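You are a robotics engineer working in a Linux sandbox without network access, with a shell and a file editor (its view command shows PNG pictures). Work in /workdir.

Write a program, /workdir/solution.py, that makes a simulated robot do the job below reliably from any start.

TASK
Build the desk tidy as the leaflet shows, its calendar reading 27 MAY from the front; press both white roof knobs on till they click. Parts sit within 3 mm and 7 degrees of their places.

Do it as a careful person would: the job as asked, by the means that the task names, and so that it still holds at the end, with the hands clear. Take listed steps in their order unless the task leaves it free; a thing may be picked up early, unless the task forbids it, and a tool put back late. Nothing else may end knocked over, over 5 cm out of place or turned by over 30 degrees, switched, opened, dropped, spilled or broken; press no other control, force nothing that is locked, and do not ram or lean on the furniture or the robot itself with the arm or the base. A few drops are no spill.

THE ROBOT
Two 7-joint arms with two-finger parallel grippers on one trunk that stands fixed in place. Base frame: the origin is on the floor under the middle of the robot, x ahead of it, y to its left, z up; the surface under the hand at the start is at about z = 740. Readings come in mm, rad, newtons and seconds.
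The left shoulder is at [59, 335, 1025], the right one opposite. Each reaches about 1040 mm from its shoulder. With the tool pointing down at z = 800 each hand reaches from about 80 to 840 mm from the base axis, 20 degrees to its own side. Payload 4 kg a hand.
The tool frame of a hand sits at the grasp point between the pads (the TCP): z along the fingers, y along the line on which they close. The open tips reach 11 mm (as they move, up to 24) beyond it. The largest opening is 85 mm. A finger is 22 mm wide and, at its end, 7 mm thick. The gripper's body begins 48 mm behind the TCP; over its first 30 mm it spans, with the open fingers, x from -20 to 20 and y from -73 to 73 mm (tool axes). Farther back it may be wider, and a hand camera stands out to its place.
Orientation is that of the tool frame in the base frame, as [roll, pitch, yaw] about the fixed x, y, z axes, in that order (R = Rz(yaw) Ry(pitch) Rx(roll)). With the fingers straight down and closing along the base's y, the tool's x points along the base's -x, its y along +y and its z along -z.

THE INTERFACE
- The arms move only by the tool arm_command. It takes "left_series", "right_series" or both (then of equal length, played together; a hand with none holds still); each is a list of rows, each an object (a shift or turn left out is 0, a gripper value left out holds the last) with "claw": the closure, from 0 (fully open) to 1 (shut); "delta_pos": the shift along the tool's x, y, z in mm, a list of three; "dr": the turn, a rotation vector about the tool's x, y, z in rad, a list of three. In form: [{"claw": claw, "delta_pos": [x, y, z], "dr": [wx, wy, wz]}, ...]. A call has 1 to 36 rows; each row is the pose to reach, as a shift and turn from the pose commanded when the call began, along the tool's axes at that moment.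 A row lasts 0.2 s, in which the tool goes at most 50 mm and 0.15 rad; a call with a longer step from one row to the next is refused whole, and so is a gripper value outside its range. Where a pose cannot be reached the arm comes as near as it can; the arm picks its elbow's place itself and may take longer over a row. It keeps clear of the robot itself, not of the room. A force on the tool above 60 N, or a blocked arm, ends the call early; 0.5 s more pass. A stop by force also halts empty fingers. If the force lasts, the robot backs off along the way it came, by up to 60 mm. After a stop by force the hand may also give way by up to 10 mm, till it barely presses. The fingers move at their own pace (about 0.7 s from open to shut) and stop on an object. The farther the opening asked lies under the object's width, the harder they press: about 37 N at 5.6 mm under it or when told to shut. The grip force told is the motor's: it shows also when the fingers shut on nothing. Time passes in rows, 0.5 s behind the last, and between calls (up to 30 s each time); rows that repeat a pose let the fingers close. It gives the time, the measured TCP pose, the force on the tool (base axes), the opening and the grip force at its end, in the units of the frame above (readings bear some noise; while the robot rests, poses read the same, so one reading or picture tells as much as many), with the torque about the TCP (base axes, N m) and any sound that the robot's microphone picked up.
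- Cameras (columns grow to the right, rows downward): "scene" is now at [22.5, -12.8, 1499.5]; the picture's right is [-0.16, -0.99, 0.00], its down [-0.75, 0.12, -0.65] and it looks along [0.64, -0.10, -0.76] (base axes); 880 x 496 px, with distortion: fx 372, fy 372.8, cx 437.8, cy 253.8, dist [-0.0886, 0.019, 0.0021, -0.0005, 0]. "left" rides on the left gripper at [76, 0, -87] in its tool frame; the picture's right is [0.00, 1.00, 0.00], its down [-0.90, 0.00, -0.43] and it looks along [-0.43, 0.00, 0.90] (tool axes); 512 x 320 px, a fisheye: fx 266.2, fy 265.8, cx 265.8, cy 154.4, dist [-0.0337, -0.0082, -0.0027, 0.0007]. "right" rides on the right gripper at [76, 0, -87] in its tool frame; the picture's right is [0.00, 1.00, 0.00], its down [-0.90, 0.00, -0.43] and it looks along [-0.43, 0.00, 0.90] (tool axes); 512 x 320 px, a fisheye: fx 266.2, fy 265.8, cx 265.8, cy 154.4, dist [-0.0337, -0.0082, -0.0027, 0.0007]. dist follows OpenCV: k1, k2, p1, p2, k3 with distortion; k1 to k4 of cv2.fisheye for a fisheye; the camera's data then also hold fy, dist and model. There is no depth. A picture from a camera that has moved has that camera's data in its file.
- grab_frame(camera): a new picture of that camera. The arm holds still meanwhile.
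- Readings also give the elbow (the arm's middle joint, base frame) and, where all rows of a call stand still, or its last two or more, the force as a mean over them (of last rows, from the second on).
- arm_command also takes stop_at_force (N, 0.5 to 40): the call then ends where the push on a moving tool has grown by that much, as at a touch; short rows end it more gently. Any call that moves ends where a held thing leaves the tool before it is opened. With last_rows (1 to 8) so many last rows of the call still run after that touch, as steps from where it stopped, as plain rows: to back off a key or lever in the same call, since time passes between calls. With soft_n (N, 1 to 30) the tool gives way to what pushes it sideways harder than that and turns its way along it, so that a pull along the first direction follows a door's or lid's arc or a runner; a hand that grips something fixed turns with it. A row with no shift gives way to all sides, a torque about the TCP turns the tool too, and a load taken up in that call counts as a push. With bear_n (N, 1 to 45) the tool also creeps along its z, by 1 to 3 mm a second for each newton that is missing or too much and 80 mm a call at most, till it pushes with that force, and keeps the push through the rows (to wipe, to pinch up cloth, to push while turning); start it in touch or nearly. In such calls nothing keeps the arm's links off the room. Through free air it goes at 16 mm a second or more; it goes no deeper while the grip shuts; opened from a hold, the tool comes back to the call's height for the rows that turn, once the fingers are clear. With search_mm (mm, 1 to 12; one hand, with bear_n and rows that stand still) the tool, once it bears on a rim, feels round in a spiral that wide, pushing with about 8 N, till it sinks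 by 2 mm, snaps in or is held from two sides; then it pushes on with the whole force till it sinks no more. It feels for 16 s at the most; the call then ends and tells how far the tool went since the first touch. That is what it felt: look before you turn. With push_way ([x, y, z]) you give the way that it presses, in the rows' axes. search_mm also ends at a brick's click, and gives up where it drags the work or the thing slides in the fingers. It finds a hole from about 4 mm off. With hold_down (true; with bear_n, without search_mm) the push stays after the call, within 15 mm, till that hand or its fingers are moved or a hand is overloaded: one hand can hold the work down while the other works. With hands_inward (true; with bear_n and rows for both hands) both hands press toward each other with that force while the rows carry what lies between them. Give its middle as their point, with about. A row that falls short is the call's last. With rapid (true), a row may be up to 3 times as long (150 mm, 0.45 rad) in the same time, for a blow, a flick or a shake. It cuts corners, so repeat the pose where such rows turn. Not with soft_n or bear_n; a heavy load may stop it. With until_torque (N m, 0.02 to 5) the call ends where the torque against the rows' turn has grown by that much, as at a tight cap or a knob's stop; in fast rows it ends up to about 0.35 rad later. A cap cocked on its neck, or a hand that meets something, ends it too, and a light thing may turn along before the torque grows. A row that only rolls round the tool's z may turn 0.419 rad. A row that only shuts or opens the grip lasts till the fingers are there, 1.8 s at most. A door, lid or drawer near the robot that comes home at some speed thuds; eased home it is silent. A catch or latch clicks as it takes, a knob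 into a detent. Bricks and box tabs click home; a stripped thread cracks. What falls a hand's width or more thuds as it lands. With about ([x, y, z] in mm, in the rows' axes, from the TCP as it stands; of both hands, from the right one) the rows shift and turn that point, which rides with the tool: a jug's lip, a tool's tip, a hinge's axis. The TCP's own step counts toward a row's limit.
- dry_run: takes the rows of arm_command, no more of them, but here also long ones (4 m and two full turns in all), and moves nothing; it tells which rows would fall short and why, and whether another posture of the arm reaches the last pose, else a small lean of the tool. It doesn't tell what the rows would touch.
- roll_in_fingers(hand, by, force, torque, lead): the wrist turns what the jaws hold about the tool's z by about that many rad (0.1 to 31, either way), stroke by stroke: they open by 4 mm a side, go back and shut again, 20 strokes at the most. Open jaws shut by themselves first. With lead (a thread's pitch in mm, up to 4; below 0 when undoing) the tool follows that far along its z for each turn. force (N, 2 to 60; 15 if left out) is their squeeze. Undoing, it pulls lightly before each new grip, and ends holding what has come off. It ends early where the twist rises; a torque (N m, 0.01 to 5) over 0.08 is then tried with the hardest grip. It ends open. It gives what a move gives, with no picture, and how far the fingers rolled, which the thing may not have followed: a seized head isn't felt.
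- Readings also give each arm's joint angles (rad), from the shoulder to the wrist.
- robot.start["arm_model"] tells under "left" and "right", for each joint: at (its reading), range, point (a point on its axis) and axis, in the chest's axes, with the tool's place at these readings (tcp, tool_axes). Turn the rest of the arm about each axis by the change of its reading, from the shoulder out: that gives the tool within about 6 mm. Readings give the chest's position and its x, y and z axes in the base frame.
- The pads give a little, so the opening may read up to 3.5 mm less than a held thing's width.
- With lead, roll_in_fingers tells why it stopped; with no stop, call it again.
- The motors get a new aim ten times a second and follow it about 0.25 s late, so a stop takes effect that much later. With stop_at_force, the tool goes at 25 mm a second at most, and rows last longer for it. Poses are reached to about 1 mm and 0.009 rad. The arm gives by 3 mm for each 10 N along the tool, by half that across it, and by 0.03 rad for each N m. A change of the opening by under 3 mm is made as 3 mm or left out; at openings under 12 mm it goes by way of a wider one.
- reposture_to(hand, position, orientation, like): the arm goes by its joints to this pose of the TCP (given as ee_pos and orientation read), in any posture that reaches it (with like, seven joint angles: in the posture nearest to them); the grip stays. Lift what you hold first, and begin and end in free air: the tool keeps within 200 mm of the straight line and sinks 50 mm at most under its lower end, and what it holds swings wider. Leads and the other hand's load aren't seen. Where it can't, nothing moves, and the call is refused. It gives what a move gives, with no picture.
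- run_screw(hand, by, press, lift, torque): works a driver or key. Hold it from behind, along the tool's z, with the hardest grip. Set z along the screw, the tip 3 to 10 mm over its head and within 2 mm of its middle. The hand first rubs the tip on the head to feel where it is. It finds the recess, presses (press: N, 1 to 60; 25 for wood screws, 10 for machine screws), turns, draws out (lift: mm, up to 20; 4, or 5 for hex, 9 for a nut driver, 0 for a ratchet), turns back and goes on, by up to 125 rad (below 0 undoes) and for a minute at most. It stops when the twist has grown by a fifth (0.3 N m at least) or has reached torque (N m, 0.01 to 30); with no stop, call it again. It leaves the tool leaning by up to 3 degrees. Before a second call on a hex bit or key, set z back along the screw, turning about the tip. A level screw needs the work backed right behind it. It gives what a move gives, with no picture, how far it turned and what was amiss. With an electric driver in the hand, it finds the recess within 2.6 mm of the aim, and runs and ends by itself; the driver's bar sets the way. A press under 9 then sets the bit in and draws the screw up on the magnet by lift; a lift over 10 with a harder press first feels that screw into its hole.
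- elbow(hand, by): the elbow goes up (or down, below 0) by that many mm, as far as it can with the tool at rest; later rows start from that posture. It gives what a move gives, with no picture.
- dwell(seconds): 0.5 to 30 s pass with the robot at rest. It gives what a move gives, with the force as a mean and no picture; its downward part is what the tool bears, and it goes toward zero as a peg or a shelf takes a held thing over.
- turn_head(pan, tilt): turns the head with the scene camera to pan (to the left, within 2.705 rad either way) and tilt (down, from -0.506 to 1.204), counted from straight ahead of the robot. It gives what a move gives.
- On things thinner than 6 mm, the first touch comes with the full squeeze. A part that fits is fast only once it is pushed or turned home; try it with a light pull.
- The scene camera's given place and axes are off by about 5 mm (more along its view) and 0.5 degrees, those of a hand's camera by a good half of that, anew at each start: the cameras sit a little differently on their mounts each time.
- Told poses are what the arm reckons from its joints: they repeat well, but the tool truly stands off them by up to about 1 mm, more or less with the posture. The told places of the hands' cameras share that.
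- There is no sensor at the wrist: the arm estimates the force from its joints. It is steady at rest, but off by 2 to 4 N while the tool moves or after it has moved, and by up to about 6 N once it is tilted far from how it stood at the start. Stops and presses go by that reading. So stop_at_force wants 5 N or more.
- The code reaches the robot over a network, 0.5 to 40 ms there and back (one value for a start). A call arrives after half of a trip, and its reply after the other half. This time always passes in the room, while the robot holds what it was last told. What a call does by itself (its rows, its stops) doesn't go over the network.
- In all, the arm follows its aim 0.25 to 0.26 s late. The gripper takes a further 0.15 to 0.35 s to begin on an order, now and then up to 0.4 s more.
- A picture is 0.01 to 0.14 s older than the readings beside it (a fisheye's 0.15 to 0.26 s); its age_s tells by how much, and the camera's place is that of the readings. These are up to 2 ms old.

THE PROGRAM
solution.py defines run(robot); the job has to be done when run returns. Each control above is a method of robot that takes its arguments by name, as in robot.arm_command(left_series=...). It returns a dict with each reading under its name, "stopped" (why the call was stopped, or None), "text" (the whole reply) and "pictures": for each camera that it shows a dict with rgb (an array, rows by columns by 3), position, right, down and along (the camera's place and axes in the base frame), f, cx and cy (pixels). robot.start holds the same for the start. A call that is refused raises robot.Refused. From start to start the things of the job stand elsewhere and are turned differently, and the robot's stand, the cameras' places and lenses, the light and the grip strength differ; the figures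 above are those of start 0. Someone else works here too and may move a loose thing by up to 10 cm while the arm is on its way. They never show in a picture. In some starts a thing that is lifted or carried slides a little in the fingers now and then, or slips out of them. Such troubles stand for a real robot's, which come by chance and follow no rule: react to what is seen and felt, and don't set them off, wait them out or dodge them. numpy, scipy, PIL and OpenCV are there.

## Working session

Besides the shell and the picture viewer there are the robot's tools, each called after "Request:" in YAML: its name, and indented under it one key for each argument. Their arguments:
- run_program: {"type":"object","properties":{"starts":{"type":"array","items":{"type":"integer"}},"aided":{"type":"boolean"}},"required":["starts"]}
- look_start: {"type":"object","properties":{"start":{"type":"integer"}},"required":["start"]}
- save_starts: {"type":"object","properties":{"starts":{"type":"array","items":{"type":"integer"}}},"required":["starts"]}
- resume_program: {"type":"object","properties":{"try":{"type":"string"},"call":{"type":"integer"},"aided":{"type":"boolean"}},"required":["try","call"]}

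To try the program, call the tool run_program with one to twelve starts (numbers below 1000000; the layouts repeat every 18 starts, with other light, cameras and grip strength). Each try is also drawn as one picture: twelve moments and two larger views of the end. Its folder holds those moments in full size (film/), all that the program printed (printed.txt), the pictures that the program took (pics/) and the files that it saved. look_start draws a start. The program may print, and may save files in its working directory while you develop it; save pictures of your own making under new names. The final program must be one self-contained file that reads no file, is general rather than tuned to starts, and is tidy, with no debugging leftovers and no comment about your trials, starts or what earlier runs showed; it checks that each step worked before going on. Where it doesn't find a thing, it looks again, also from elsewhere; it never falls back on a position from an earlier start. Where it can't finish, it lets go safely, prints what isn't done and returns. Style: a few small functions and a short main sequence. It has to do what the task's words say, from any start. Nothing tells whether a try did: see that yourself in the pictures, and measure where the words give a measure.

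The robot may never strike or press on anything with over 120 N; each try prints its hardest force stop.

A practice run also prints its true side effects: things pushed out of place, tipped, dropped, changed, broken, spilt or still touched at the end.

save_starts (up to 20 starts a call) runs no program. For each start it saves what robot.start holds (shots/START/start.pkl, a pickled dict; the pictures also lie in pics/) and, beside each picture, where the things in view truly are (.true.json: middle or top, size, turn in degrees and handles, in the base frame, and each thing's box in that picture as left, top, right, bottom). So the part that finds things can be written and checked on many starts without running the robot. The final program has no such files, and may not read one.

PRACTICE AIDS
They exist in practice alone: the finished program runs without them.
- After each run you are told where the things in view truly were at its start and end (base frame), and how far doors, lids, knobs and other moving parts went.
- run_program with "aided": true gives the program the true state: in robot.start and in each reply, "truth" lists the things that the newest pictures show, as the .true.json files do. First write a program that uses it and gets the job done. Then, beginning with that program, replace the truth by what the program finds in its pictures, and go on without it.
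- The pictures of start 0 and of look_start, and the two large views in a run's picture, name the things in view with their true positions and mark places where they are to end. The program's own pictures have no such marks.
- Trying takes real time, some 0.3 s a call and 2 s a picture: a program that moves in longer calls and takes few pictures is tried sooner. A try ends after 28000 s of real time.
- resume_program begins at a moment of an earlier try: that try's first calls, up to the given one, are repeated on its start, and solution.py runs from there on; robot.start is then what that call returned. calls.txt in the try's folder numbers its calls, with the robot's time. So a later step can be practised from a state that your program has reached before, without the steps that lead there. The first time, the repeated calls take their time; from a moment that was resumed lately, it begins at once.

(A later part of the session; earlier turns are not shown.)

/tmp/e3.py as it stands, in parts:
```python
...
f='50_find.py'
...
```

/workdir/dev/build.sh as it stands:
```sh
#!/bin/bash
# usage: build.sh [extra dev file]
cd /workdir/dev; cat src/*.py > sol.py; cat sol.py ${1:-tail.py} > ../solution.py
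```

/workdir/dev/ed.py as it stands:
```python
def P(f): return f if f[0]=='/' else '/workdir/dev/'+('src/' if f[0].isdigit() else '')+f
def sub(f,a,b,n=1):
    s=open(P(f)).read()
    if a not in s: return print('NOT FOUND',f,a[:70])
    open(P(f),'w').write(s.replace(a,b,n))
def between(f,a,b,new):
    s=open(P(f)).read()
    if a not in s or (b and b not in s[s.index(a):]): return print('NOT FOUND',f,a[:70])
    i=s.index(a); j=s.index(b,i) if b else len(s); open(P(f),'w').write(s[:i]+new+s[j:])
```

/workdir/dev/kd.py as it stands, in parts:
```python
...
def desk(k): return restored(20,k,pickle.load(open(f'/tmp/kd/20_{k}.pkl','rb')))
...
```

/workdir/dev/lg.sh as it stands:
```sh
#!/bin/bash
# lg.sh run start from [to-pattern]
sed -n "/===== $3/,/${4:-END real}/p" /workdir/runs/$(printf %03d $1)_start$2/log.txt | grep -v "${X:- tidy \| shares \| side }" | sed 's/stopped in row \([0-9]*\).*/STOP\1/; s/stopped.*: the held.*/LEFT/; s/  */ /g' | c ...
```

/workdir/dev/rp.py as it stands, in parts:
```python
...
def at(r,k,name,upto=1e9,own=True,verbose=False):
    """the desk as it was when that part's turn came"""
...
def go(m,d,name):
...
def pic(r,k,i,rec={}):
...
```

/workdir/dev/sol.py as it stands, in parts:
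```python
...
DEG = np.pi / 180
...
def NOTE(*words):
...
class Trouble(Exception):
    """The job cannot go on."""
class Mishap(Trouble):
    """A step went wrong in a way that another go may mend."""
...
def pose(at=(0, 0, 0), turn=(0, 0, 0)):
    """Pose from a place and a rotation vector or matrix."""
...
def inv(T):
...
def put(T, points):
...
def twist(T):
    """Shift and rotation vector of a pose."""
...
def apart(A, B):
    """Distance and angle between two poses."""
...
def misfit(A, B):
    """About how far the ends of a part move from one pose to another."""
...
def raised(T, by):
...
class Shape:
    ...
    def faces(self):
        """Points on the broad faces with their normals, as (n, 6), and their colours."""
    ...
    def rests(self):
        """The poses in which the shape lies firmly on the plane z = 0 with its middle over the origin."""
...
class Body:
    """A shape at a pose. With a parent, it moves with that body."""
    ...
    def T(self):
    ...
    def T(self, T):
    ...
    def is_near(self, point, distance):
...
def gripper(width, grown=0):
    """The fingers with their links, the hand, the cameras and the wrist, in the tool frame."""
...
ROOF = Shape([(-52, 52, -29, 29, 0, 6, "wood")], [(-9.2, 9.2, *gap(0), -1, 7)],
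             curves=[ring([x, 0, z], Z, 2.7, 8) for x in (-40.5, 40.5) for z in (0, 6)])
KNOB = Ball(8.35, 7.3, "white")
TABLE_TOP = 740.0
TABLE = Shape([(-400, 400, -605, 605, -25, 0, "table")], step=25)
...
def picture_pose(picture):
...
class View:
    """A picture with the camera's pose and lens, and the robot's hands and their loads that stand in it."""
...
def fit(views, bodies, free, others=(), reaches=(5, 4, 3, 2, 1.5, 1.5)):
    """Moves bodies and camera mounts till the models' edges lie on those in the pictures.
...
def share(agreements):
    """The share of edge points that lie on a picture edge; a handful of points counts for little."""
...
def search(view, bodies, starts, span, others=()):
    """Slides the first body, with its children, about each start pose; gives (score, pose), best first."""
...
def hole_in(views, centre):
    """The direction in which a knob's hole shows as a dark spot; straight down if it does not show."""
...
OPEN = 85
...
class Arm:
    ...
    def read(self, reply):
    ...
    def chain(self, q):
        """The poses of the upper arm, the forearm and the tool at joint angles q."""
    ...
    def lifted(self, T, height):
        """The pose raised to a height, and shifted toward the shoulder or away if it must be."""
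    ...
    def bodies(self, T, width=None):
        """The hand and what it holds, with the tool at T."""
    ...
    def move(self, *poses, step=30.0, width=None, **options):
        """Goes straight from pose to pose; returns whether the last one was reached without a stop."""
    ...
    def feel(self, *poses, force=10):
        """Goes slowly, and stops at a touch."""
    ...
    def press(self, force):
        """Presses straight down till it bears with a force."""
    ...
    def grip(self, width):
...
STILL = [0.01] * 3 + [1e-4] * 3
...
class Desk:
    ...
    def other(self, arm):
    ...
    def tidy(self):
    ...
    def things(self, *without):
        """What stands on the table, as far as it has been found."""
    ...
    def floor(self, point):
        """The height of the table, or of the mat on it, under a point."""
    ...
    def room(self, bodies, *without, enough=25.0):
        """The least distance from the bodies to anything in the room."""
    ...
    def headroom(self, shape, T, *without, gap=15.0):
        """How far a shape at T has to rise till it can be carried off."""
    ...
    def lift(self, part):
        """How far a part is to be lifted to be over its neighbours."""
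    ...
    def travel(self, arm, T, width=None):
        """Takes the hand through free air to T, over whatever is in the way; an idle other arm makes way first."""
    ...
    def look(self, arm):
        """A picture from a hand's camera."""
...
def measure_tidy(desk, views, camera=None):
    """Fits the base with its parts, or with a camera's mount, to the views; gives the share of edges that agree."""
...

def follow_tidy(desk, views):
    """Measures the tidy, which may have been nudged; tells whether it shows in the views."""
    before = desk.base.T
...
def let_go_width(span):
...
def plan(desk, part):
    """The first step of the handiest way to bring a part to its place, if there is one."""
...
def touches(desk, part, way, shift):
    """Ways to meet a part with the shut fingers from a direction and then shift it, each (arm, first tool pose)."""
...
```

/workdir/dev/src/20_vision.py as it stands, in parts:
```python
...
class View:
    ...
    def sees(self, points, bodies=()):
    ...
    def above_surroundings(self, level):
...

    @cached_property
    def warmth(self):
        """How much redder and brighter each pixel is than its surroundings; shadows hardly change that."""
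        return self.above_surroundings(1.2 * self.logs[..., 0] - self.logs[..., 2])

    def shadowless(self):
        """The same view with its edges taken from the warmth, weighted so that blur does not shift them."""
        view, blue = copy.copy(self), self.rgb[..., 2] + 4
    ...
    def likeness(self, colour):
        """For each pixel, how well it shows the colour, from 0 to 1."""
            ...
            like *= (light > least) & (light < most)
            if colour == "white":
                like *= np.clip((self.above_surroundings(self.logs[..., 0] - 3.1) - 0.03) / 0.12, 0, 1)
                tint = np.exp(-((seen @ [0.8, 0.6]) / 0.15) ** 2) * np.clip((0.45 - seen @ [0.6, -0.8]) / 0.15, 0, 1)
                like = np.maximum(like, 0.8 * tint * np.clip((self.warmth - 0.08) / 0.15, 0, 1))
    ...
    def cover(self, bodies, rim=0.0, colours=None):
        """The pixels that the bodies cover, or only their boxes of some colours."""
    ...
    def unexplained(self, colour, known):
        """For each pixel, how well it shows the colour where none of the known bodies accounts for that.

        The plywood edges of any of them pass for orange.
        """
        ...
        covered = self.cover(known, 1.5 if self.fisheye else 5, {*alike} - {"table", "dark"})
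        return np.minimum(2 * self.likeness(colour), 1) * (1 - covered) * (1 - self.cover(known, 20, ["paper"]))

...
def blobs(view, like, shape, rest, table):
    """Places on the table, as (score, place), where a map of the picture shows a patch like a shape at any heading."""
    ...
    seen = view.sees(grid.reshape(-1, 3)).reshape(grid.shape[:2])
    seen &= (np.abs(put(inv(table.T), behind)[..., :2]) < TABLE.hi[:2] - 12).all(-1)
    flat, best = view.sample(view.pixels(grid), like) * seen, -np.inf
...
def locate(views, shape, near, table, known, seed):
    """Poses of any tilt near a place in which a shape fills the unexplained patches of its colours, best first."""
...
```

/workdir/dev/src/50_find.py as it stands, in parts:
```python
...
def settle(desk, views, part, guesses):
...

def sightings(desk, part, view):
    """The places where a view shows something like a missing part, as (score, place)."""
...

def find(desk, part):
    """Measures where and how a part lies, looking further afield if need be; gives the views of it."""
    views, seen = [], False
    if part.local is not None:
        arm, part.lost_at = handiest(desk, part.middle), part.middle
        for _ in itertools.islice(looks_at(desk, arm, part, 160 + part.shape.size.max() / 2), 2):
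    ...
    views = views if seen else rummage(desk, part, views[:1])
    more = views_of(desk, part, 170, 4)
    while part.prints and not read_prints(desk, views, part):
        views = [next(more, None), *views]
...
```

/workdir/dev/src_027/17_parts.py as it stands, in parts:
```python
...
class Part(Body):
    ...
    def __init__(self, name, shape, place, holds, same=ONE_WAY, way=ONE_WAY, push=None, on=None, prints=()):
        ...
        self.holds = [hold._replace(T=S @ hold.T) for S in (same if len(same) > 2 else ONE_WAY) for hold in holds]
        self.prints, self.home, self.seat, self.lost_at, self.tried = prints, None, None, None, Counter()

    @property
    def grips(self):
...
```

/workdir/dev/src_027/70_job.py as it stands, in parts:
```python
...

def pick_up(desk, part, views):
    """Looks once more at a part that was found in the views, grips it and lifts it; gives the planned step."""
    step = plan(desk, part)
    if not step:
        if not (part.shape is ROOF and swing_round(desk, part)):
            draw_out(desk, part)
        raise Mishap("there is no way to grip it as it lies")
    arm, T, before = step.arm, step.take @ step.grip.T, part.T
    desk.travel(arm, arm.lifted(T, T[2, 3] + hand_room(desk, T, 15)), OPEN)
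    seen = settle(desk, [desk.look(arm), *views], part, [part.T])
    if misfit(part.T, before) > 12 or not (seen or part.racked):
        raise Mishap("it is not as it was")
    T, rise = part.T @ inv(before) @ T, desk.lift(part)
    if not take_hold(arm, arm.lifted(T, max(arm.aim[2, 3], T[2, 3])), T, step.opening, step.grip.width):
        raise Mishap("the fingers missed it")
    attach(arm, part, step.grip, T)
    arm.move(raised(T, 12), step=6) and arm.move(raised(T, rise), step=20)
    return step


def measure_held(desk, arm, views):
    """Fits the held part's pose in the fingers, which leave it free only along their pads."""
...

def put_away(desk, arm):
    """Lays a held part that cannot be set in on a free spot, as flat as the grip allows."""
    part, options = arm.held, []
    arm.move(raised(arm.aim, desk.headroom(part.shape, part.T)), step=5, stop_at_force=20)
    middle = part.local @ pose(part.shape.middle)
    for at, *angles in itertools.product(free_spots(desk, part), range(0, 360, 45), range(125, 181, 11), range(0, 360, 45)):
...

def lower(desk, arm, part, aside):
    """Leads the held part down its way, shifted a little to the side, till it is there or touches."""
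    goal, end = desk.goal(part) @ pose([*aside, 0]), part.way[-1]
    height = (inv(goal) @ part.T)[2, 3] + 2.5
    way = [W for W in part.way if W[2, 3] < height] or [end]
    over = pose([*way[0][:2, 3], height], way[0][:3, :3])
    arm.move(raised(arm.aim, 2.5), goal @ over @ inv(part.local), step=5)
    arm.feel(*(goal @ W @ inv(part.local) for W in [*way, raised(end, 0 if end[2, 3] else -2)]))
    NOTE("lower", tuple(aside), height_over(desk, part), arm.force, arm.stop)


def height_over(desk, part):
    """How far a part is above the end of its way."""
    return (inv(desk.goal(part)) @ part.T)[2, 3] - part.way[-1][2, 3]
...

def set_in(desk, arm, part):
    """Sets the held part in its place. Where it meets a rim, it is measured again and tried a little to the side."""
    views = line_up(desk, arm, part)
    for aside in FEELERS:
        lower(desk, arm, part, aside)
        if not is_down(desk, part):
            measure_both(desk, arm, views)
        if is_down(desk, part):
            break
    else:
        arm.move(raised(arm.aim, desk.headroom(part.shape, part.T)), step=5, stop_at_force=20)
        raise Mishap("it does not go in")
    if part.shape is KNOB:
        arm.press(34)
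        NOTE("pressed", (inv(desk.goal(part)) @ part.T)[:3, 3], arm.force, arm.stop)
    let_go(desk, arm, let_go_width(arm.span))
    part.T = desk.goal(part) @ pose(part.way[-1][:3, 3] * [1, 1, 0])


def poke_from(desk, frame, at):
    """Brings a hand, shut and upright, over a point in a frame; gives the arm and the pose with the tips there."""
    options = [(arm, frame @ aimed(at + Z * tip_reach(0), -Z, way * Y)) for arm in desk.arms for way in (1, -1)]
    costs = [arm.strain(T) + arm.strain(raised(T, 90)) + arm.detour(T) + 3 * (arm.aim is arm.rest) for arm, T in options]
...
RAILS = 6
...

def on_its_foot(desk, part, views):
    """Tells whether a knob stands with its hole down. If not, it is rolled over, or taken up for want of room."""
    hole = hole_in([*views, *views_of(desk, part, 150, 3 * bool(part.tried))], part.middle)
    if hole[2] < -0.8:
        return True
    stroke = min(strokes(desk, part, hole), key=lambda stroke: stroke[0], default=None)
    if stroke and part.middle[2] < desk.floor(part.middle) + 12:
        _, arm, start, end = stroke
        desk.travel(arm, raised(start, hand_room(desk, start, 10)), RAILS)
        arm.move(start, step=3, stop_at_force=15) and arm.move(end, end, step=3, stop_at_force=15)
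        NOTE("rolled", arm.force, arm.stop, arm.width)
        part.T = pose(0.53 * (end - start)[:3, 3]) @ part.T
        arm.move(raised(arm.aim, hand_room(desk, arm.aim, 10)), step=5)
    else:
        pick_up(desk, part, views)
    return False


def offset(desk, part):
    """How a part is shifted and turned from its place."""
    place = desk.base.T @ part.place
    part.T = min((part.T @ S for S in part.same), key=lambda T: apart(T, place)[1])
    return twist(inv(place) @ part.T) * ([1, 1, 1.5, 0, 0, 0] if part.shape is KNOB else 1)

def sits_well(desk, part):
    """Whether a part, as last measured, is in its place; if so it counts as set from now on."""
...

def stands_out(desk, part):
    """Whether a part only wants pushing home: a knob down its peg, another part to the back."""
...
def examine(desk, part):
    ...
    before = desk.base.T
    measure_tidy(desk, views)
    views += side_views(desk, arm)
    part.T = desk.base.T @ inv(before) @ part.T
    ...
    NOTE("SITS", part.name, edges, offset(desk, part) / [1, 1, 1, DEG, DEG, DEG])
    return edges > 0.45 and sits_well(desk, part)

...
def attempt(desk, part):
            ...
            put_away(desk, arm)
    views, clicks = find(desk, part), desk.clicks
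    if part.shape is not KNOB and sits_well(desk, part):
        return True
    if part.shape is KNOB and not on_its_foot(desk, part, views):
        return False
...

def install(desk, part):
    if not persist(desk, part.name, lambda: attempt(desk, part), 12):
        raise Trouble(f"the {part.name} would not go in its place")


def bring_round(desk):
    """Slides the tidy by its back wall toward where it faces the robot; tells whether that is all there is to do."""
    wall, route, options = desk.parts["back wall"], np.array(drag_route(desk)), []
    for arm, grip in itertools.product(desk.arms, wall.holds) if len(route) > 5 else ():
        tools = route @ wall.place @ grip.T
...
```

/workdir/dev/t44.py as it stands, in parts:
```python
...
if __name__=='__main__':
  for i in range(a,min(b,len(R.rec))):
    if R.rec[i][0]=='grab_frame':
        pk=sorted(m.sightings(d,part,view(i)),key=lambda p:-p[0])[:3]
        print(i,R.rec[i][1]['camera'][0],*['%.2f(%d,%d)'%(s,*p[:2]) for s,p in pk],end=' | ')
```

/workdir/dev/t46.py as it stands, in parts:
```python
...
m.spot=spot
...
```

```bash
cd /workdir/dev && python3 - <<'E'
from ed import *
sub('20_vision.py','< TABLE.hi[:2] - 12).all(-1)','< TABLE.hi[:2] - (12 if view.fisheye else 35)).all(-1)')
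between('50_find.py','def sightings','def find(desk','''def sightings(desk, part, view, known):
    """The places where a view shows something like a missing part, as (score, place), best first."""
    like = np.max([view.unexplained(colour, known) for colour in set(part.shape.faces[1])], axis=0)
    return blobs(view, like, part.shape, raised(part.shape.rests[0], TABLE_TOP + 3), desk.table)


def most_promising(part, sighted, visited, known):
    """The place that shows best, on the whole, in those of the (view, sightings) that take it in, as (score, place)."""
    def is_at(place):
        return np.linalg.norm((places - place)[:, :2], axis=1) < 30

    places = np.array([place for _, peaks in sighted for _, place in peaks[:6]]).reshape(-1, 3)
    scores = np.array([np.max([0 * is_at(Z), *(score * is_at(place) for score, place in peaks)], 0) for _, peaks in sighted])
    in_sight = (scores > 0) | [view.sees(places, known) for view, _ in sighted]
    promise = scores.sum(0) / (in_sight.sum(0) + 1) / 2 ** sum(map(is_at, visited))
    if part.lost_at is not None:
        promise *= 1 + np.exp(-((places - part.lost_at)[:, :2] ** 2).sum(1) / 130 ** 2)
    return max(zip(promise, places), key=lambda pair: pair[0], default=(0, None))


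def rummage(desk, part, views):
    """Looks for a part that is not where it was, and measures it however it lies; gives the views of it.

    After each wide view the most promising place is looked at closely: a plain one at once, faint ones last.
    """
    part.parent, part.local, sighted, visited = None, None, [], []
    known = [body for body in desk.things(part) if body.shape is not KNOB or part.shape is KNOB]
    for wide in itertools.chain(views, lookouts(desk, part.lost_at), [None] * 10):
        sighted += [(wide, sightings(desk, part, wide, known))] if wide else []
        promise, place = most_promising(part, sighted, visited, known)
        NOTE("promise", promise, place)
        if promise <= (0.15 if wide else 0):
            continue
        visited, views = [*visited, place], []
        for view in views_of(desk, place + 15 * Z, 170 + min(part.shape.size.max(), 140) / 1.5, 4):
            views.append(view)
            sighted.append((view, sightings(desk, part, view, known)))
            guesses = locate(views, part.shape, place, desk.table, known, len(visited))
            if not guesses:
                break
            if len(views) > 2 and settle(desk, views, part, guesses):
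                return views
    raise Trouble(f"the {part.name} is not to be found")


''')
sub('50_find.py','''    more = views_of(desk, part, 170, 4)
''','''    for other in desk.things(part, *desk.tidy()):
        if isinstance(other, Part) and part.is_near(other.middle, 3):
            other.local = None
    more = views_of(desk, part, 170, 4)
''')
sub('50_find.py','''    """Measures where and how a part lies, looking further afield if need be; gives the views of it."""''','''    """Measures where and how a part lies, looking further afield if need be; gives the views of it.

    Another part that was believed to lie in that very spot counts as not found.
    """''')
sub('/workdir/dev/t44.py','''  for i in range(a,min(b,len(R.rec))):
    if R.rec[i][0]=='grab_frame':
        pk=sorted(m.sightings(d,part,view(i)),key=lambda p:-p[0])[:3]
        print(i,R.rec[i][1]['camera'][0],*['%.2f(%d,%d)'%(s,*p[:2]) for s,p in pk],end=' | ')''','''  S=[]; known=[x for x in d.things(part) if x.shape is not m.KNOB or part.shape is m.KNOB]
  for i in range(a,min(b,len(R.rec))):
    if R.rec[i][0]=='grab_frame':
        v=view(i); S.append((v,m.sightings(d,part,v,known))); s,p=m.most_promising(part,S,[],known)
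        print(i,R.rec[i][1]['camera'][0],'%.2f(%d,%d)'%(s,*p[:2]) if s else '',end=' | ')''')
E
./build.sh /dev/null; python3 t46.py 309; ./build.sh;  python3 t44.py 27 311 flower 943 1080 "[543.,37,893]"; echo; echo; python3 t44.py 27 309 "white bar" 700 910 "[362.,623,740]"
```

```text
white bar [(np.float64(0.09), [340, -181]), (np.float64(0.01), [472, -162]), (np.float64(0.01), [428, -133]), (np.float64(0.01), [454, -140])]
left knob [(np.float64(0.23), [452, -151]), (np.float64(0.07), [448, 10]), (np.float64(0.05), [544, -352]), (np.float64(0.04), [788, -112])]
right knob [(np.float64(0.07), [448, 10]), (np.float64(0.05), [788, -109]), (np.float64(0.05), [544, -352]), (np.float64(0.03), [784, -364])]
[644.4   43.17 740.  ] 0.4663029820722606
white bar [ 339.47 -180.35  746.  ]
left knob [ 452.98 -153.62  747.3 ]
right knob [450.17   9.76 747.3 ]
946 l 0.05(542,51) | 949 l 0.18(536,30) | 952 l 0.14(536,30) | 955 l 0.14(542,9) | 958 l 0.16(539,21) | 963 r 0.16(539,21) | 966 r 0.16(539,21) | 970 r 0.16(539,21) | 973 r 0.16(539,21) | 978 r 0.14(539,21) | 983 r 0.16(539,21) | 986 r 0.14(539,21) | 989 r 0.13(539,21) | 993 l 0.15(539,21) | 996 l 0.14(539,21) | 1000 l 0.14(539,21) | 1003 l 0.15(539,21) | 1006 l 0.14(539,21) | 1009 l 0.16(539,21) | 1012 l 0.18(539,21) | 1015 l 0.17(539,21) | 1020 l 0.19(539,21) | 1023 s 0.19(539,21) | 1026 l 0.20(539,21) | 1029 l 0.20(539,21) | 1032 l 0.20(539,21) | 1035 l 0.20(539,21) | 1039 r 0.20(539,21) | 1042 r 0.20(539,21) | 1045 r 0.20(539,21) | 1048 r 0.20(539,21) | 1051 r 0.20(539,21) | 1056 r 0.20(539,21) | 1061 r 0.20(539,21) | 1064 r 0.20(539,21) | 1067 r 0.20(539,21) | 1070 r 0.20(539,21) | 1073 r 0.20(542,33) | 1076 r 0.21(542,33) | 1079 r 0.22(542,33) | 

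702 l 0.04(488,403) | 705 l 0.08(434,457) | 708 l 0.22(281,367) | 711 l 0.16(596,487) | 714 l 0.16(596,487) | 717 l 0.22(491,415) | 720 l 0.29(500,496) | 723 l 0.31(764,-271) | 726 l 0.31(458,388) | 729 l 0.39(710,88) | 732 l 0.39(710,88) | 735 l 0.39(710,88) | 738 l 0.39(710,88) | 741 s 0.39(710,88) | 744 r 0.39(710,88) | 747 r 0.39(710,88) | 750 r 0.39(710,88) | 753 r 0.39(710,88) | 756 r 0.39(710,88) | 760 l 0.39(710,88) | 763 l 0.39(710,88) | 766 l 0.39(710,88) | 770 r 0.39(710,88) | 773 r 0.39(710,88) | 776 r 0.39(710,88) | 779 r 0.39(710,88) | 782 r 0.39(710,88) | 785 r 0.39(710,88) | 788 r 0.39(710,88) | 791 r 0.39(710,88) | 794 r 0.39(710,88) | 797 r 0.39(710,88) | 800 r 0.39(710,88) | 803 r 0.39(701,64) | 806 r 0.39(701,64) | 809 r 0.39(701,64) | 812 r 0.39(701,64) | 815 r 0.39(701,64) | 818 r 0.39(701,64) | 821 r 0.41(701,64) | 824 r 0.41(725,7) | 828 l 0.41(725,7) | 831 l 0.41(725,7) | 834 l 0.41(725,7) | 837 l 0.41(725,7) | 840 l 0.41(725,7) | 843 l 0.41(725,7) | 846 l 0.41(725,7) | 849 l 0.41(725,7) | 852 l 0.41(725,7) | 856 r 0.41(725,7) | 859 r 0.41(725,7) | 862 r 0.41(725,7) | 865 r 0.41(725,7) | 868 r 0.41(725,7) | 871 r 0.41(725,7) | 874 r 0.41(725,7) | 877 r 0.41(725,7) | 880 r 0.41(725,7) | 883 r 0.41(725,7) | 886 r 0.44(725,7) | 889 r 0.44(725,7) | 892 r 0.44(725,7) | 895 r 0.44(725,7) | 898 r 0.44(725,7) | 901 r 0.44(725,7) | 904 r 0.44(725,7) | 907 r 0.44(725,7) | 
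```

```bash
cd /workdir/dev && python3 - <<'E'
from ed import *
sub('20_vision.py','''    @cached_property
    def warmth''','''    @cached_property
    def glow(self):
        """How much brighter each pixel is than its surroundings."""
        return self.above_surroundings(self.logs[..., 0] - 3.1)

    @cached_property
    def warmth''')
sub('20_vision.py','np.clip((self.above_surroundings(self.logs[..., 0] - 3.1) - 0.03) / 0.12, 0, 1)','np.clip((self.glow - 0.03) / 0.12, 0, 1)')
sub('20_vision.py','''        The plywood edges of any of them pass for orange.''','''        The plywood edges of any of them pass for orange, and the grey holders for a dim white.''')
sub('20_vision.py','''        return np.minimum(2 * self.likeness(colour), 1) * (1 - covered)''','''        if colour == "white":
            covered = np.maximum(covered, self.cover(known, 8, ["dark"]) * (self.glow < 0.2))
        return np.minimum(2 * self.likeness(colour), 1) * (1 - covered)''')
E
./build.sh; python3 t44.py 27 309 "white bar" 700 830 "[362.,623,740]"; echo; for f in /workdir/runs/02[4-7]_start*; do awk -v f=$f '/=====/{p=$3" "$4} /slipped/{s=$1} /blobs/{if(s){printf "%s %s %s | ", substr(f,15), p, s; s=""}}' $f/log.txt; done
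```

```text
702 l 0.04(392,436) | 705 l 0.04(392,436) | 708 l 0.23(284,370) | 711 l 0.15(284,370) | 714 l 0.11(284,370) | 717 l 0.18(956,352) | 720 l 0.18(956,352) | 723 l 0.29(761,-265) | 726 l 0.29(761,-265) | 729 l 0.29(761,-265) | 732 l 0.29(761,-265) | 735 l 0.29(761,-265) | 738 l 0.29(761,-265) | 741 s 0.21(491,340) | 744 r 0.21(491,340) | 747 r 0.38(332,-175) | 750 r 0.37(332,-175) | 753 r 0.33(332,-175) | 756 r 0.35(332,-175) | 760 l 0.35(332,-175) | 763 l 0.35(332,-175) | 766 l 0.35(332,-175) | 770 r 0.35(332,-175) | 773 r 0.35(332,-175) | 776 r 0.35(332,-175) | 779 r 0.35(332,-175) | 782 r 0.35(332,-175) | 785 r 0.35(332,-175) | 788 r 0.35(332,-175) | 791 r 0.35(332,-175) | 794 r 0.35(332,-175) | 797 r 0.33(326,-178) | 800 r 0.35(326,-178) | 803 r 0.35(326,-178) | 806 r 0.35(326,-178) | 809 r 0.31(326,-178) | 812 r 0.31(326,-178) | 815 r 0.31(326,-178) | 818 r 0.31(326,-178) | 821 r 0.31(326,-178) | 824 r 0.33(488,412) | 828 l 0.33(488,412) | 
026_start67 back wall 181@380 | 027_start306 right end 281@448 | 027_start306 right end 379@643 | 027_start306 right divider 587@972 | 027_start307 left tall 99@202 | 027_start307 left front 308@530 | 027_start309 right tall 175@305 | 027_start311 blue bar 580@976 | 027_start311 flower  943@1533 | 027_start313 pink cube 706@1142 | 027_start313 flower  1076@1748 | 027_start314 cream cube 721@1173 | 027_start314 right knob 890@1421 | 027_start318 right tall 150@276 | 027_start318 roof  994@1570 | 027_start318 left knob 1066@1701 | 027_start319 blue bar 588@1010 | 027_start319 left knob 867@1434 | 027_start320 cream cube 747@1202 | 027_start320 left knob 880@1411 | 027_start320 right knob 1176@1797 | 027_start322 back wall 55@145 | 027_start322 left end 235@433 | 027_start322 left end 259@482 | 027_start322 drawer  557@986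 | 027_start322 shelf  627@1112 | 027_start323 right tall 148@284 | 027_start323 shelf  527@888 | 027_start323 cream cube 866@1496 | 027_start323 roof  935@1613 | 
```

```bash
cd /workdir/dev && cat > t47.py <<'E'
from rp import *
import re
def episodes():
  for f in sorted(glob.glob('/workdir/runs/02[4-7]_start*')):
    r,k=map(int,re.findall(r'(\d+)_start(\d+)',f)[0]); L=open(f+'/log.txt').read().split('\n'); s=None
    for j,l in enumerate(L):
        if '=====' in l: name=l.split('===== ')[1].strip()
        if 'slipped' in l: s=int(l.split('@')[0])
        if s and (' plan ' in l or ' hole ' in l or ' draw ' in l):
            e=[x for x in L[:j] if ' settle ' in x][-1]
            yield r,k,name,s,int(e.split('@')[0]),np.array(re.search(r'\[(.*?)\]',e)[1].split(),float); s=None
for n,(r,k,name,a,b,true) in enumerate(episodes()):
    if n%2!=int(sys.argv[1]): continue
    try: m,R,d=at(r,k,name,1e9,own=False)
    except Exception as e: print(r,k,e); continue
    part=d.parts[name]; part.local=None
    def view(i):
        rep=[c[2] for c in R.rec[:i] if not isinstance(c[2],str) and 'left_ee_pos' in c[2]][-1]
        for x in d.arms: x.read(rep)
        cam=R.rec[i][1]['camera']; p=pic(r,k,i); hands=[m.Body(m.gripper(round(x.width),1),x.T) for x in d.arms]
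        if cam=='scene': return m.View(p,m.picture_pose(p),d.head,hands)
        x=d.arms[cam=='right']; return m.View(p,x.T@x.mount,x.camera,hands)
    last=[c for c in R.rec[:a] if c[0] in('arm_command','reposture_to') and not isinstance(c[2],str)][-1]
    h=last[1].get('hand') or [x[:-7] for x in last[1] if x.endswith('_series')][0]; part.lost_at=np.array(last[2][h+'_ee_pos'])
    S=[]; known=[x for x in d.things(part) if x.shape is not m.KNOB or part.shape is m.KNOB]; out=[]
    for i in [i for i in range(a,b) if R.rec[i][0]=='grab_frame'][:14]:
        v=view(i); S.append((v,m.sightings(d,part,v,known))); s,p=m.most_promising(part,S,[],known)
        out.append('%s%.2f%s'%(R.rec[i][1]['camera'][0],s,'' if s and np.linalg.norm((p-true)[:2])<45 else 'X'))
    print(k,name,true.astype(int),*out,flush=True)
E
(python3 t47.py 0 & python3 t47.py 1; wait) 2>&1 | cut -c1-170
```

```text
67 back wall [390 206 743] l0.47 l0.65 l0.75 l0.78
306 right end wall [758 223 787] l0.61 l0.61 l0.61 s0.61 l0.61 l0.78 l0.78
306 right end wall [ 284 -160  743] r0.26 r0.42 r0.43 r0.46
306 right divider [759 161 755] l0.65 l0.91 l1.06 l1.19
307 left tall wall [605 245 799] l0.60 l0.60 l0.59 l0.78
307 left front panel [529 335 755] l0.84 l1.12 l1.26 l1.36
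309 right tall wall [586 264 753] l0.63 l0.91 l1.03 l1.07
311 blue bar [728  -1 758] r0.76 r1.01 r1.12 r1.13
313 flower [564 254 767] l0.22 l0.22 l0.59 l0.59 l0.59 l0.62 l0.60 l0.60
313 pink cube [ 730 -523  758] r0.08X r0.09X s0.08X r0.09X r0.09X r0.12X r0.12X r0.13X r0.13X l0.14X l0.13X l0.13X l0.13X l0.13X
314 right knob [678 -38 747] r0.56 r0.75 r0.74 r0.84 r0.90 r0.92 r0.95 r0.95
314 cream cube [ 563 -344  763] r0.73 r1.03 r1.16 r1.18
318 roof [ 835 -277  756] r0.85 r1.10 r1.27 r1.35
318 right tall wall [631 154 754] l0.52 l0.74 l0.88 l0.94
319 blue bar [ 399 -101  745] r0.65 r0.83 r0.96 r1.03
320 cream cube [ 523 -129  761] r0.60 r0.86 r0.91 r0.96
320 right knob [ 756 -328  747] r0.52 r0.62 r0.75 r0.75
318 left knob [671 -80 748] r0.32X r0.33X r0.34X r0.34X r0.44 r0.45X r0.45X r0.62X r0.65X r0.66X r0.66X r0.66X r0.66X r0.66X
322 left end wall [713 562 749] l0.77 l1.03 l1.11 l1.20
319 left knob [710 -84 753] r0.64 r0.83 r0.84 r0.91
322 drawer [ 618 -138  768] r0.58 r0.87 r0.85 r1.00
320 left knob [ 530 -136  747] r0.40 r0.63 r0.69 r0.67
322 back wall [561 218 750] l0.76 l1.01 l1.13 l1.22
323 right tall wall [636  36 777] l0.24 l0.38 l0.29 l0.23
322 left end wall [713 566 748] l0.87 l1.15 l1.23 l1.33
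323 cream cube [727 -37 757] r0.45 r0.56 r0.67 r0.70
322 shelf [ 483 -148  759] r0.59 r0.79 r0.91 r0.91
323 shelf [ 653 -172  762] r0.57 r0.75 r0.89 r0.95
323 roof [ 760 -185  755] r0.73 r0.95 r1.15 r1.27
```

```bash
cd /workdir/dev && ./lg.sh 27 313 "pink cube" "===== cream" | cut -c1-110 | head -48; ./lg.sh 27 318 "left knob" | cut -c1-110 | head -36
```

```text
685@1102 ===== pink cube
693@1117 settle pink cube 0.94 0.90 0.86 [ 416.33 -336.13 760.8 ] [ 0.11 -0.08 0.99]
693@1117 prints pink cube 1.34 0.55 0
693@1117 plan pink cube right slack 0.00 w 36 final True tilts [10. 15.]
696@1123 settle pink cube 0.86 0.77 0.85 [ 416.48 -336.62 761.4 ] [ 0.11 -0.09 0.99]
699@1129 grip 36 36.10
703@1138 INJECT pink cube [ 448.9 -151.76 927.08]
704@1139 SOUND ['thud']
706@1142 MISHAP it slipped out of the fingers
710@1146 blobs (0.16,397,54)
713@1151 blobs (0.17,715,-479)
716@1156 blobs (0.24,724,-497) (0.14,451,105)
719@1160 blobs (0.10,430,45) (0.10,403,51) (0.05,340,165)
722@1164 blobs (0.18,706,-491)
725@1167 blobs (0.25,736,-491)
728@1170 blobs (0.05,343,36) (0.03,379,18)
731@1174 blobs (0.18,718,-473) (0.03,439,66)
734@1177 blobs
738@1186 blobs (0.28,397,93) (0.15,397,-5)
741@1189 blobs (0.13,724,-446) (0.11,397,-5) (0.10,403,81)
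744@1192 blobs (0.12,733,-470) (0.12,736,-449)
747@1196 blobs (0.19,403,-14) (0.03,322,-101)
750@1200 blobs (0.14,403,84) (0.05,307,69)
753@1204 blobs
756@1208 blobs
759@1211 blobs
762@1215 blobs
765@1221 locate 0.54
768@1231 locate 0.39
772@1246 locate 0.37
772@1246 settle pink cube 0.57 0.52 0.06 [403.4 17.89 787. ] [-0.85 -0.39 0.35]
775@1253 locate 0.37
775@1253 settle pink cube 0.45 0.30 0.03 [414.17 29.51 820.84] [-0.72 0.39 -0.57]
776@1260 travel right 3 -3.16 18
776@1260 viewpoint the right arm has no free way
776@1260 travel right 3 13.32 18
781@1273 locate 1.81
784@1285 locate 1.89
787@1290 locate 1.90
787@1290 settle pink cube 0.75 0.65 0.90 [ 730.64 -523.43 758.04] [ 0. -0. 1.]
787@1290 prints pink cube 1.86 -0.37 13
787@1290 plan pink cube right slack 15.00 w 36.00 final False tilts [20. 20.]
790@1304 settle pink cube 0.79 0.68 0.90 [ 730.73 -523.35 758.05] [-0. -1. -0.]
793@1314 grip 36.00 36.10
798@1324 held [0.49 0.91 0.89] 0.86 [ 1.36 0.82 0.23 -0.06 -0.02 0.45]
810@1337 settle pink cube 0.90 0.89 0.88 [ 348.9 -237.13 757.98] [ 0. -1. -0.]
810@1337 prints pink cube 1.12 -0.09 0
810@1337 plan pink cube right slack 0.00 w 36.00 final False tilts [35. 55.]
1046@1667 ===== left knob
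1057@1686 settle left knob 0.95 0.90 0.74 [ 937.82 -383.56 747.3 ] [0. 0. 1.]
1057@1686 hole 0.02 [-0.66 0.72 -0.19]
1057@1686 plan left knob right slack 0.00 w 16.70 final True tilts [30. 30.]
1060@1691 settle left knob 0.94 0.82 0.75 [ 937.69 -383.46 747.34] [ 0. -0. 1.]
1063@1695 grip 16.70 16.80
1066@1701 STOPPED reposture_to LEFT
1066@1701 MISHAP it slipped out of the fingers
1070@1706 blobs (0.58,1061,-176) (0.34,809,-68) (0.31,833,-11)
1074@1712 locate 2.06
1077@1715 locate 2.05
1080@1718 locate 2.01
1080@1718 settle left knob 0.35 0.28 0.61 [1039.27 -214.34 777.36] [-0. -0. 1.]
1085@1728 locate 1.79
1088@1734 locate 1.19
1091@1740 locate 0.94
1091@1740 settle left knob 0.19 0.00 0.24 [761.49 -6.9 837.24] [-0. 0. 1.]
1094@1750 locate 0.30
1094@1750 settle left knob 0.15 0.00 0.17 [750.02 -96.85 844.51] [-0. -0. 1.]
1097@1756 locate 2.11
1100@1764 locate 1.44
1103@1776 locate 0.49
1103@1776 settle left knob 0.00 0.00 0.00 [762.47 -79.56 779.61] [-0. 0. 1.]
1106@1789 locate 0.36
1106@1789 settle left knob 0.00 0.00 0.00 [761.12 -80.98 780.61] [ 0. -0. 1.]
1109@1795 blobs (1.01,836,-29) (0.37,866,-212) (0.35,845,-209)
1112@1798 locate 1.95
1115@1803 locate 0.69
1118@1815 locate 0.38
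1118@1815 settle left knob 0.12 0.00 0.50 [ 872.4 -236.41 849.15] [-0. 0. 1.]
1121@1821 locate 0.27
1121@1821 settle left knob 0.10 0.00 0.44 [ 847.46 -282.86 838.08] [-0. -0. 1.]
1124@1830 blobs (0.87,671,-80) (0.71,815,-71) (0.43,860,-215)
1127@1836 locate 2.24
1130@1842 locate 1.82
1133@1851 locate 1.88
```

```bash
cd /workdir/dev && python3 - <<'E'
from ed import *
sub('50_find.py','if promise <= (0.15 if wide else 0):','if promise <= (0.1 if wide else 0):')
sub('17_parts.py','''        self.prints, self.home, self.seat, self.lost_at, self.tried = prints, None, None, None, Counter()
''','''        self.prints, self.home, self.seat, self.lost_at, self.tried = prints, None, None, None, Counter()
        self.askew = False
''')
# pick_up
between('70_job.py','def pick_up','def measure_held','''def pick_up(desk, part, views):
    """Looks once more at a part that was found in the views, grips it and lifts it; gives the planned step."""
    step = plan(desk, part)
    if not step:
        if not (is_nearly_in(desk, part) or part.shape is ROOF and swing_round(desk, part)):
            draw_out(desk, part)
        raise Mishap("there is no way to grip it as it lies")
    arm, T, before = step.arm, step.take @ step.grip.T, part.T
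    desk.travel(arm, arm.lifted(T, T[2, 3] + hand_room(desk, T, 15)), OPEN)
    seen = settle(desk, [desk.look(arm), *views], part, [part.T])
    if misfit(part.T, before) > 12 or not (seen or part.racked):
        raise Mishap("it is not as it was")
    T, rise = part.T @ inv(before) @ T, desk.lift(part)
    if not take_hold(arm, arm.lifted(T, max(arm.aim[2, 3], T[2, 3])), T, step.opening, step.grip.width):
        raise Mishap("the fingers missed it")
    attach(arm, part, step.grip, T)
    arm.move(raised(T, 12), step=6) and arm.move(raised(T, rise), step=20)
    return step


''')
sub('70_job.py','''    arm.move(raised(arm.aim, desk.headroom(part.shape, part.T)), step=5, stop_at_force=20)
    middle =''','''    lift_clear(desk, arm)
    middle =''')
sub('70_job.py','''def put_away(desk, arm):''','''def lift_clear(desk, arm):
    """Raises the hand straight up till it and its load are free."""
    rise = max(desk.headroom(body.shape, body.T) for body in arm.bodies(arm.T))
    arm.move(raised(arm.aim, rise), step=5, stop_at_force=20)


def put_away(desk, arm):''')
between('70_job.py','def lower(','def height_over','''def lower(desk, arm, part, aside):
    """Lifts the held part off any rim, levels it, and leads it down its way, a little aside, till it touches."""
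    goal, end = desk.goal(part) @ pose([*aside, 0]), part.way[-1]
    now, foot = inv(goal) @ part.T, part.shape.corners[::2]
    rise = 2.5 + np.ptp(put(now, foot)[:, 2]) * (part.shape is not KNOB)
    way = [W for W in part.way if W[2, 3] < now[2, 3] + rise] or [end]
    over = pose([*way[0][:2, 3], now[2, 3] + rise], way[0][:3, :3])
    arm.move(raised(arm.aim, rise), goal @ over @ inv(part.local), step=5)
    arm.feel(*(goal @ W @ inv(part.local) for W in [*way, raised(end, 0 if end[2, 3] else -2)]))
    NOTE("lower", tuple(aside), height_over(desk, part), arm.force, arm.stop)


''')
between('70_job.py','def set_in','def poke_from','''def set_in(desk, arm, part):
    """Sets the held part in its place. Where it meets a rim, it is measured again and tried a little to the side."""
    views = line_up(desk, arm, part)
    hold = part.local
    for aside in FEELERS:
        lower(desk, arm, part, aside)
        if not is_down(desk, part):
            measure_both(desk, arm, views)
        if is_down(desk, part) or apart(hold, part.local)[1] > 15 * DEG:
            break
    if not is_down(desk, part):
        part.askew = part.shape is KNOB or apart(hold, part.local)[1] > 15 * DEG
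        lift_clear(desk, arm)
        raise Mishap("it does not go in")
    if part.shape is KNOB:
        arm.press(34)
        NOTE("pressed", (inv(desk.goal(part)) @ part.T)[:3, 3], arm.force, arm.stop)
    let_go(desk, arm, let_go_width(arm.span))
    part.T = desk.goal(part) @ pose(part.way[-1][:3, 3] * [1, 1, 0])


''')
E
grep -n "def plan\|corners = " src/10_shape.py; python3 -c "
import itertools,numpy as np
print(np.array(list(itertools.product(*zip([0,0,0],[1,1,1]))))[::2])"
```

```text
50:        self.corners = np.array(list(itertools.product(*zip(self.lo, self.hi))))
142:        self.corners = np.array(list(itertools.product((-radius, radius), (-radius, radius), (-foot, radius))))
196:            corners = put(T, other.shape.corners)
[[0 0 0]
 [0 1 0]
 [1 0 0]
 [1 1 0]]
```

```bash
cd /workdir/dev && python3 - <<'E'
from ed import *
sub('17_parts.py','''        self.askew = False
''','''        self.goes, self.askew = 0, False
''')
sub('70_job.py','''    if not is_down(desk, part):
        part.askew = part.shape is KNOB or apart(hold, part.local)[1] > 15 * DEG
        lift_clear(desk, arm)
        raise Mishap("it does not go in")
''','''    if not is_down(desk, part):
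        part.askew = part.shape is KNOB
        (put_away if part.askew or has_swung() else lift_clear)(desk, arm)
        raise Mishap("it does not go in")
''')
sub('70_job.py','''    """Sets the held part in its place. Where it meets a rim, it is measured again and tried a little to the side."""
    views = line_up(desk, arm, part)
''','''    """Sets the held part in its place. Where it meets a rim, it is measured again and tried a little to the side."""
    def has_swung():
        return apart(hold, part.local)[1] > 15 * DEG

    views = line_up(desk, arm, part)
''')
sub('70_job.py','if is_down(desk, part) or apart(hold, part.local)[1] > 15 * DEG:','if is_down(desk, part) or has_swung():')
sub('70_job.py','''    arm.move(raised(T, 12), step=6) and arm.move(raised(T, rise), step=20)
    return step
''','''    arm.move(raised(T, 12), step=6) and arm.move(raised(T, rise), step=20)
    if part.shape is KNOB and part.goes > 1 and arm.width < step.grip.width - 0.15:
        part.askew = True
        raise Mishap("it is gripped by its flats, so it was not on its foot")
    return step
''')
between('70_job.py','def on_its_foot','def offset','''def on_its_foot(desk, part, views):
    """Tells whether a knob stands with its hole down. If not, it is rolled over, or taken up for want of room.

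    One that is known to lie askew, though its hole does not show, is rolled half a turn to bring the hole up.
    """
    hole = hole_in([*views, *views_of(desk, part, 150, 3 * (part.goes > 1))], part.middle)
    if hole[2] < -0.8 and not part.askew:
        return True
    stroke = min(strokes(desk, part, Z if hole[2] < -0.8 else hole), key=lambda stroke: stroke[0], default=None)
    if stroke and part.middle[2] < desk.floor(part.middle) + 12:
        _, arm, start, end = stroke
        desk.travel(arm, raised(start, hand_room(desk, start, 10)), RAILS)
        arm.move(start, step=3, stop_at_force=15) and arm.move(end, end, step=3, stop_at_force=15)
        NOTE("rolled", arm.force, arm.stop, arm.width)
        part.T, part.askew = pose(0.53 * (end - start)[:3, 3]) @ part.T, False
        arm.move(raised(arm.aim, hand_room(desk, arm.aim, 10)), step=5)
    else:
        pick_up(desk, part, views)
    return False


''')
between('70_job.py','def sits_well','def stands_out','''def is_within(desk, part, distance, degrees):
    off = offset(desk, part)
    return np.linalg.norm(off[:3]) < distance and np.linalg.norm(off[3:]) < degrees * DEG


def is_nearly_in(desk, part):
    return is_within(desk, part, 8, 10)


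def count_as_set(desk, part):
    """From now on the part moves with the base. Slotted parts are where their slots hold them."""
    off = offset(desk, part) * ([1, 1, 0, 0, 0, 1] if part.on or part.shape.size[:2].min() > 12 else 0)
    part.parent, part.seat = desk.base, part.place @ pose(off[:3], off[3:])
    part.local = part.seat


def level_out(desk, part, views):
    """Takes a half hidden part to rest level near its place, if the views bear that out about as well as any pose."""
    others, level = desk.things(part), Body(part.shape, desk.goal(part))
    edges = share(fit(views, [part], {part: STILL}, others, (1.5,)))
    level_edges = share(fit(views, [level], {level: [0.1, 0.1, 0.01, 1e-4, 1e-4, 0.003]}, others))
    NOTE("level", edges, level_edges, twist(inv(desk.base.T @ part.place) @ level.T) / [1, 1, 1, DEG, DEG, DEG])
    if level_edges > max(0.45, edges - 0.2):
        part.T = level.T


def sits_well(desk, part, views=()):
    """Whether a part, as measured in the views, is in its place; if so it counts as set."""
    if part.push and is_nearly_in(desk, part) and not is_within(desk, part, 2.6, 5):
        level_out(desk, part, views)
    if is_within(desk, part, 2.6, 5):
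        count_as_set(desk, part)
    return part.placed


''')
sub('70_job.py','''    measure_tidy(desk, views)
    views += side_views(desk, arm)''','''    follow_tidy(desk, views)
    views += side_views(desk, arm)''')
sub('70_job.py','return edges > 0.45 and sits_well(desk, part)','return edges > 0.45 and sits_well(desk, part, views)')
sub('70_job.py','''    views, clicks = find(desk, part), desk.clicks
    if part.shape is not KNOB and sits_well(desk, part):
        return True
''','''    part.goes += 1
    views, clicks = find(desk, part), desk.clicks
    if is_within(desk, part, 45, 20):
        follow_tidy(desk, views)
    if part.shape is not KNOB and sits_well(desk, part, views):
        return True
''')
between('70_job.py','def install','def bring_round','''def install(desk, part):
    if not persist(desk, part.name, lambda: attempt(desk, part), 30 if part.shape is KNOB else 12):
        if part.local is None or part.parent or not is_nearly_in(desk, part):
            raise Trouble(f"the {part.name} would not go in its place")
        print(f"Not done: the {part.name} is a little off its place")
        count_as_set(desk, part)


''')
E
./build.sh; cat > t48.py <<'E'
from rp import *
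for k,name,upto in (316,'blue bar',629),(316,'blue bar',635):
    m,R,d=at(27,k,name,upto,own=False,verbose=True)
    if upto==635:
        e=m.examine; m.examine=lambda desk,part: (e(desk,part),setattr(part,'seat',None),setattr(part,'local',part.T),setattr(part,'parent',None),False)[-1]
    go(m,d,name); print('placed',d.parts[name].placed)
E
python3 t48.py | grep -v "tidy\|held\|lower\|plan\|grip" | cut -c1-150; grep -n "SITS" /workdir/runs/027_start323/log.txt | grep bar; grep -n "missed" /workdir/runs/027_start*/log.txt | cut -c15-140
```

```text
586 settle blue bar 0.87 0.82 0.90 [552.78 -35.79 746.01] [0. 0. 1.]
589 settle blue bar 0.90 0.83 0.91 [552.79 -36.19 746.01] [-0. -0.  1.]
622 push [0.47 0.42 0.14] None
629 SITS blue bar 0.83 [-1.86 -0.89  2.    1.69  0.32 -0.68]
629 level 0.84 0.60 [-0.37 -0.77  0.23 -0.28  0.06 -0.69]
placed False
586 settle blue bar 0.87 0.82 0.90 [552.78 -35.79 746.01] [0. 0. 1.]
589 settle blue bar 0.90 0.83 0.91 [552.79 -36.19 746.01] [-0. -0.  1.]
622 push [0.47 0.42 0.14] None
629 SITS blue bar 0.83 [-1.86 -0.89  2.    1.69  0.32 -0.68]
629 level 0.84 0.60 [-0.37 -0.77  0.23 -0.28  0.06 -0.69]
635 settle blue bar 0.95 0.94 0.45 [336.38  18.09 793.56] [-0.01  0.07  1.  ]
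635 level 0.95 0.71 [-0.25 -0.74  0.37 -0.27 -0.01 -0.53]
placed False
182:646@1091 SITS green bar 0.56 [ 0.15 -0.6  -4.95  0.25 -0.38 -0.69]
207:737@1273 SITS blue bar 0.85 [-0.24  0.4  -0.57 -0.41  0.65 -0.05]
226:804@1390 SITS white bar 0.76 [-0.44 -1.46  0.45 -0.7   0.23  0.46]
027_start306/log.txt:104:311@512 missed None 11.15
027_start306/log.txt:105:313@515 MISHAP the fingers missed it
027_start313/log.txt:117:415@696 missed None 0.62
027_start313/log.txt:118:417@698 MISHAP the fingers missed it
027_start316/log.txt:120:424@666 missed None 0.64
027_start316/log.txt:121:426@668 MISHAP the fingers missed it
```

```bash
cd /workdir/dev && python3 - <<'E'
from ed import *
between('70_job.py','def level_out','def sits_well','''def level_out(desk, part, views):
    """Takes a half hidden part to rest level near its place, if the views bear that out."""
    level = Body(part.shape, desk.goal(part))
    edges = share(fit(views, [level], {level: [0.1, 0.1, 0.01, 1e-4, 1e-4, 0.003]}, desk.things(part)))
    NOTE("level", edges, twist(inv(desk.base.T @ part.place) @ level.T) / [1, 1, 1, DEG, DEG, DEG])
    if edges > 0.45:
        part.T = level.T


''')
E
./build.sh; sed -i "s/for k,name,upto in .*/for k,name,upto in (316,'blue bar',629),(323,'green bar',646):/" t48.py; python3 t48.py | grep -v "tidy\|held\|lower\|plan\|grip\|settle" | cut -c1-150; ./lg.sh 27 320 "left knob" | grep -n -i "rolled\|hole\|grip\|MISHAP" | cut -c1-100 | head -50
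```

```text
622 push [0.47 0.42 0.14] None
629 SITS blue bar 0.83 [-1.86 -0.89  2.    1.69  0.32 -0.68]
629 level 0.60 [-0.37 -0.77  0.23 -0.28  0.06 -0.69]
placed True
639 push [ 0.29  3.13 -0.08] None
646 SITS green bar 0.56 [ 0.15 -0.6  -4.95  0.25 -0.38 -0.69]
646 level 0.67 [ 0.27  0.2   0.1  -0.12  0.05  0.08]
placed True
3:867@1395 hole 0.14 [1. 0.02 0.01]
6:873@1403 grip 16.70 16.80
9:880@1411 MISHAP it slipped out of the fingers
15:910@1483 hole 0.18 [ 0.78 -0.63 -0.02]
18:918@1496 grip 16.70 16.30
94:1095@1684 MISHAP it does not go in
97:1127@1733 hole 0.16 [ 0.86 -0.49 -0.15]
100:1135@1746 grip 16.70 16.80
109:1165@1785 hole 0.04 [ 0.39 -0.92 -0.07]
112:1171@1792 grip 16.70 16.80
114:1176@1797 MISHAP it slipped out of the fingers
120:1198@1848 hole 3.35 [-0.27 0.57 0.78]
121:1202@1858 rolled [1.4 1.5 3.6] None 6.50
123:1219@1881 hole 0.29 [ 0.44 -0.9 0.03]
126:1225@1894 grip 16.70 16.30
202:1401@2081 MISHAP it does not go in
205:1432@2125 hole 0.12 [ 0.78 -0.6 -0.19]
208:1438@2132 grip 16.70 16.30
284:1615@2314 MISHAP it does not go in
287:1643@2360 hole 1.24 [-0.67 -0.46 0.58]
288:1649@2378 rolled [0.9 1. 1.2] None 6.70
290:1666@2408 hole 0.00 [ 0.71 0. -0.7 ]
293:1672@2418 grip 16.70 16.80
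302:1706@2464 grip 6 6.00
```

```bash
cd /workdir/runs && grep -H " travel " 02[3-7]_start*/log.txt | awk '{print $1,$3,$4,$5,$6}' | sed 's/_start/ /; s/\/log.txt:/ /' | awk '$6<6' | head -50; grep -h "MISHAP\|Stopped\|viewpoint\|watcher\|REFUSED" 02[3-7]_start*/log.txt | sed 's/^[0-9@]* //' | cut -c1-90 | sort | uniq -c | sort -rn
```

```text
027 306 352@585 right 3 -23.37 -18.70
027 313 776@1260 right 3 -3.16 18
027 314 512@845 right 3 0.73 18
027 322 745@1274 right 3 2.62 6.16
027 322 746@1282 right 3 2.62 6.16
027 322 747@1288 right 3 2.62 6.16
027 322 748@1295 right 3 2.62 6.16
027 322 749@1302 right 3 2.62 6.16
027 322 750@1309 right 3 2.62 6.16
027 322 751@1316 right 3 2.62 6.16
027 322 752@1323 right 3 2.62 6.16
027 322 753@1330 right 3 2.62 6.16
027 322 754@1336 right 3 2.62 6.16
027 322 755@1342 right 3 2.62 6.16
027 323 316@562 right 3 0.31 18
     30 MISHAP it slipped out of the fingers
     26 REFUSED reposture_to it found no way there; nothing moved
     12 MISHAP the right arm has no free way
     11 MISHAP there is no way to grip it as it lies
      5 MISHAP it does not go in
      4 MISHAP the fingers missed it
      3 watcher the right arm finds no way
      2 viewpoint the right arm has no free way
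      2 MISHAP it is not as it was
      1 watcher the right arm has no free way
      1 viewpoint the right arm finds no way
      1 MISHAP its faces cannot be read
```

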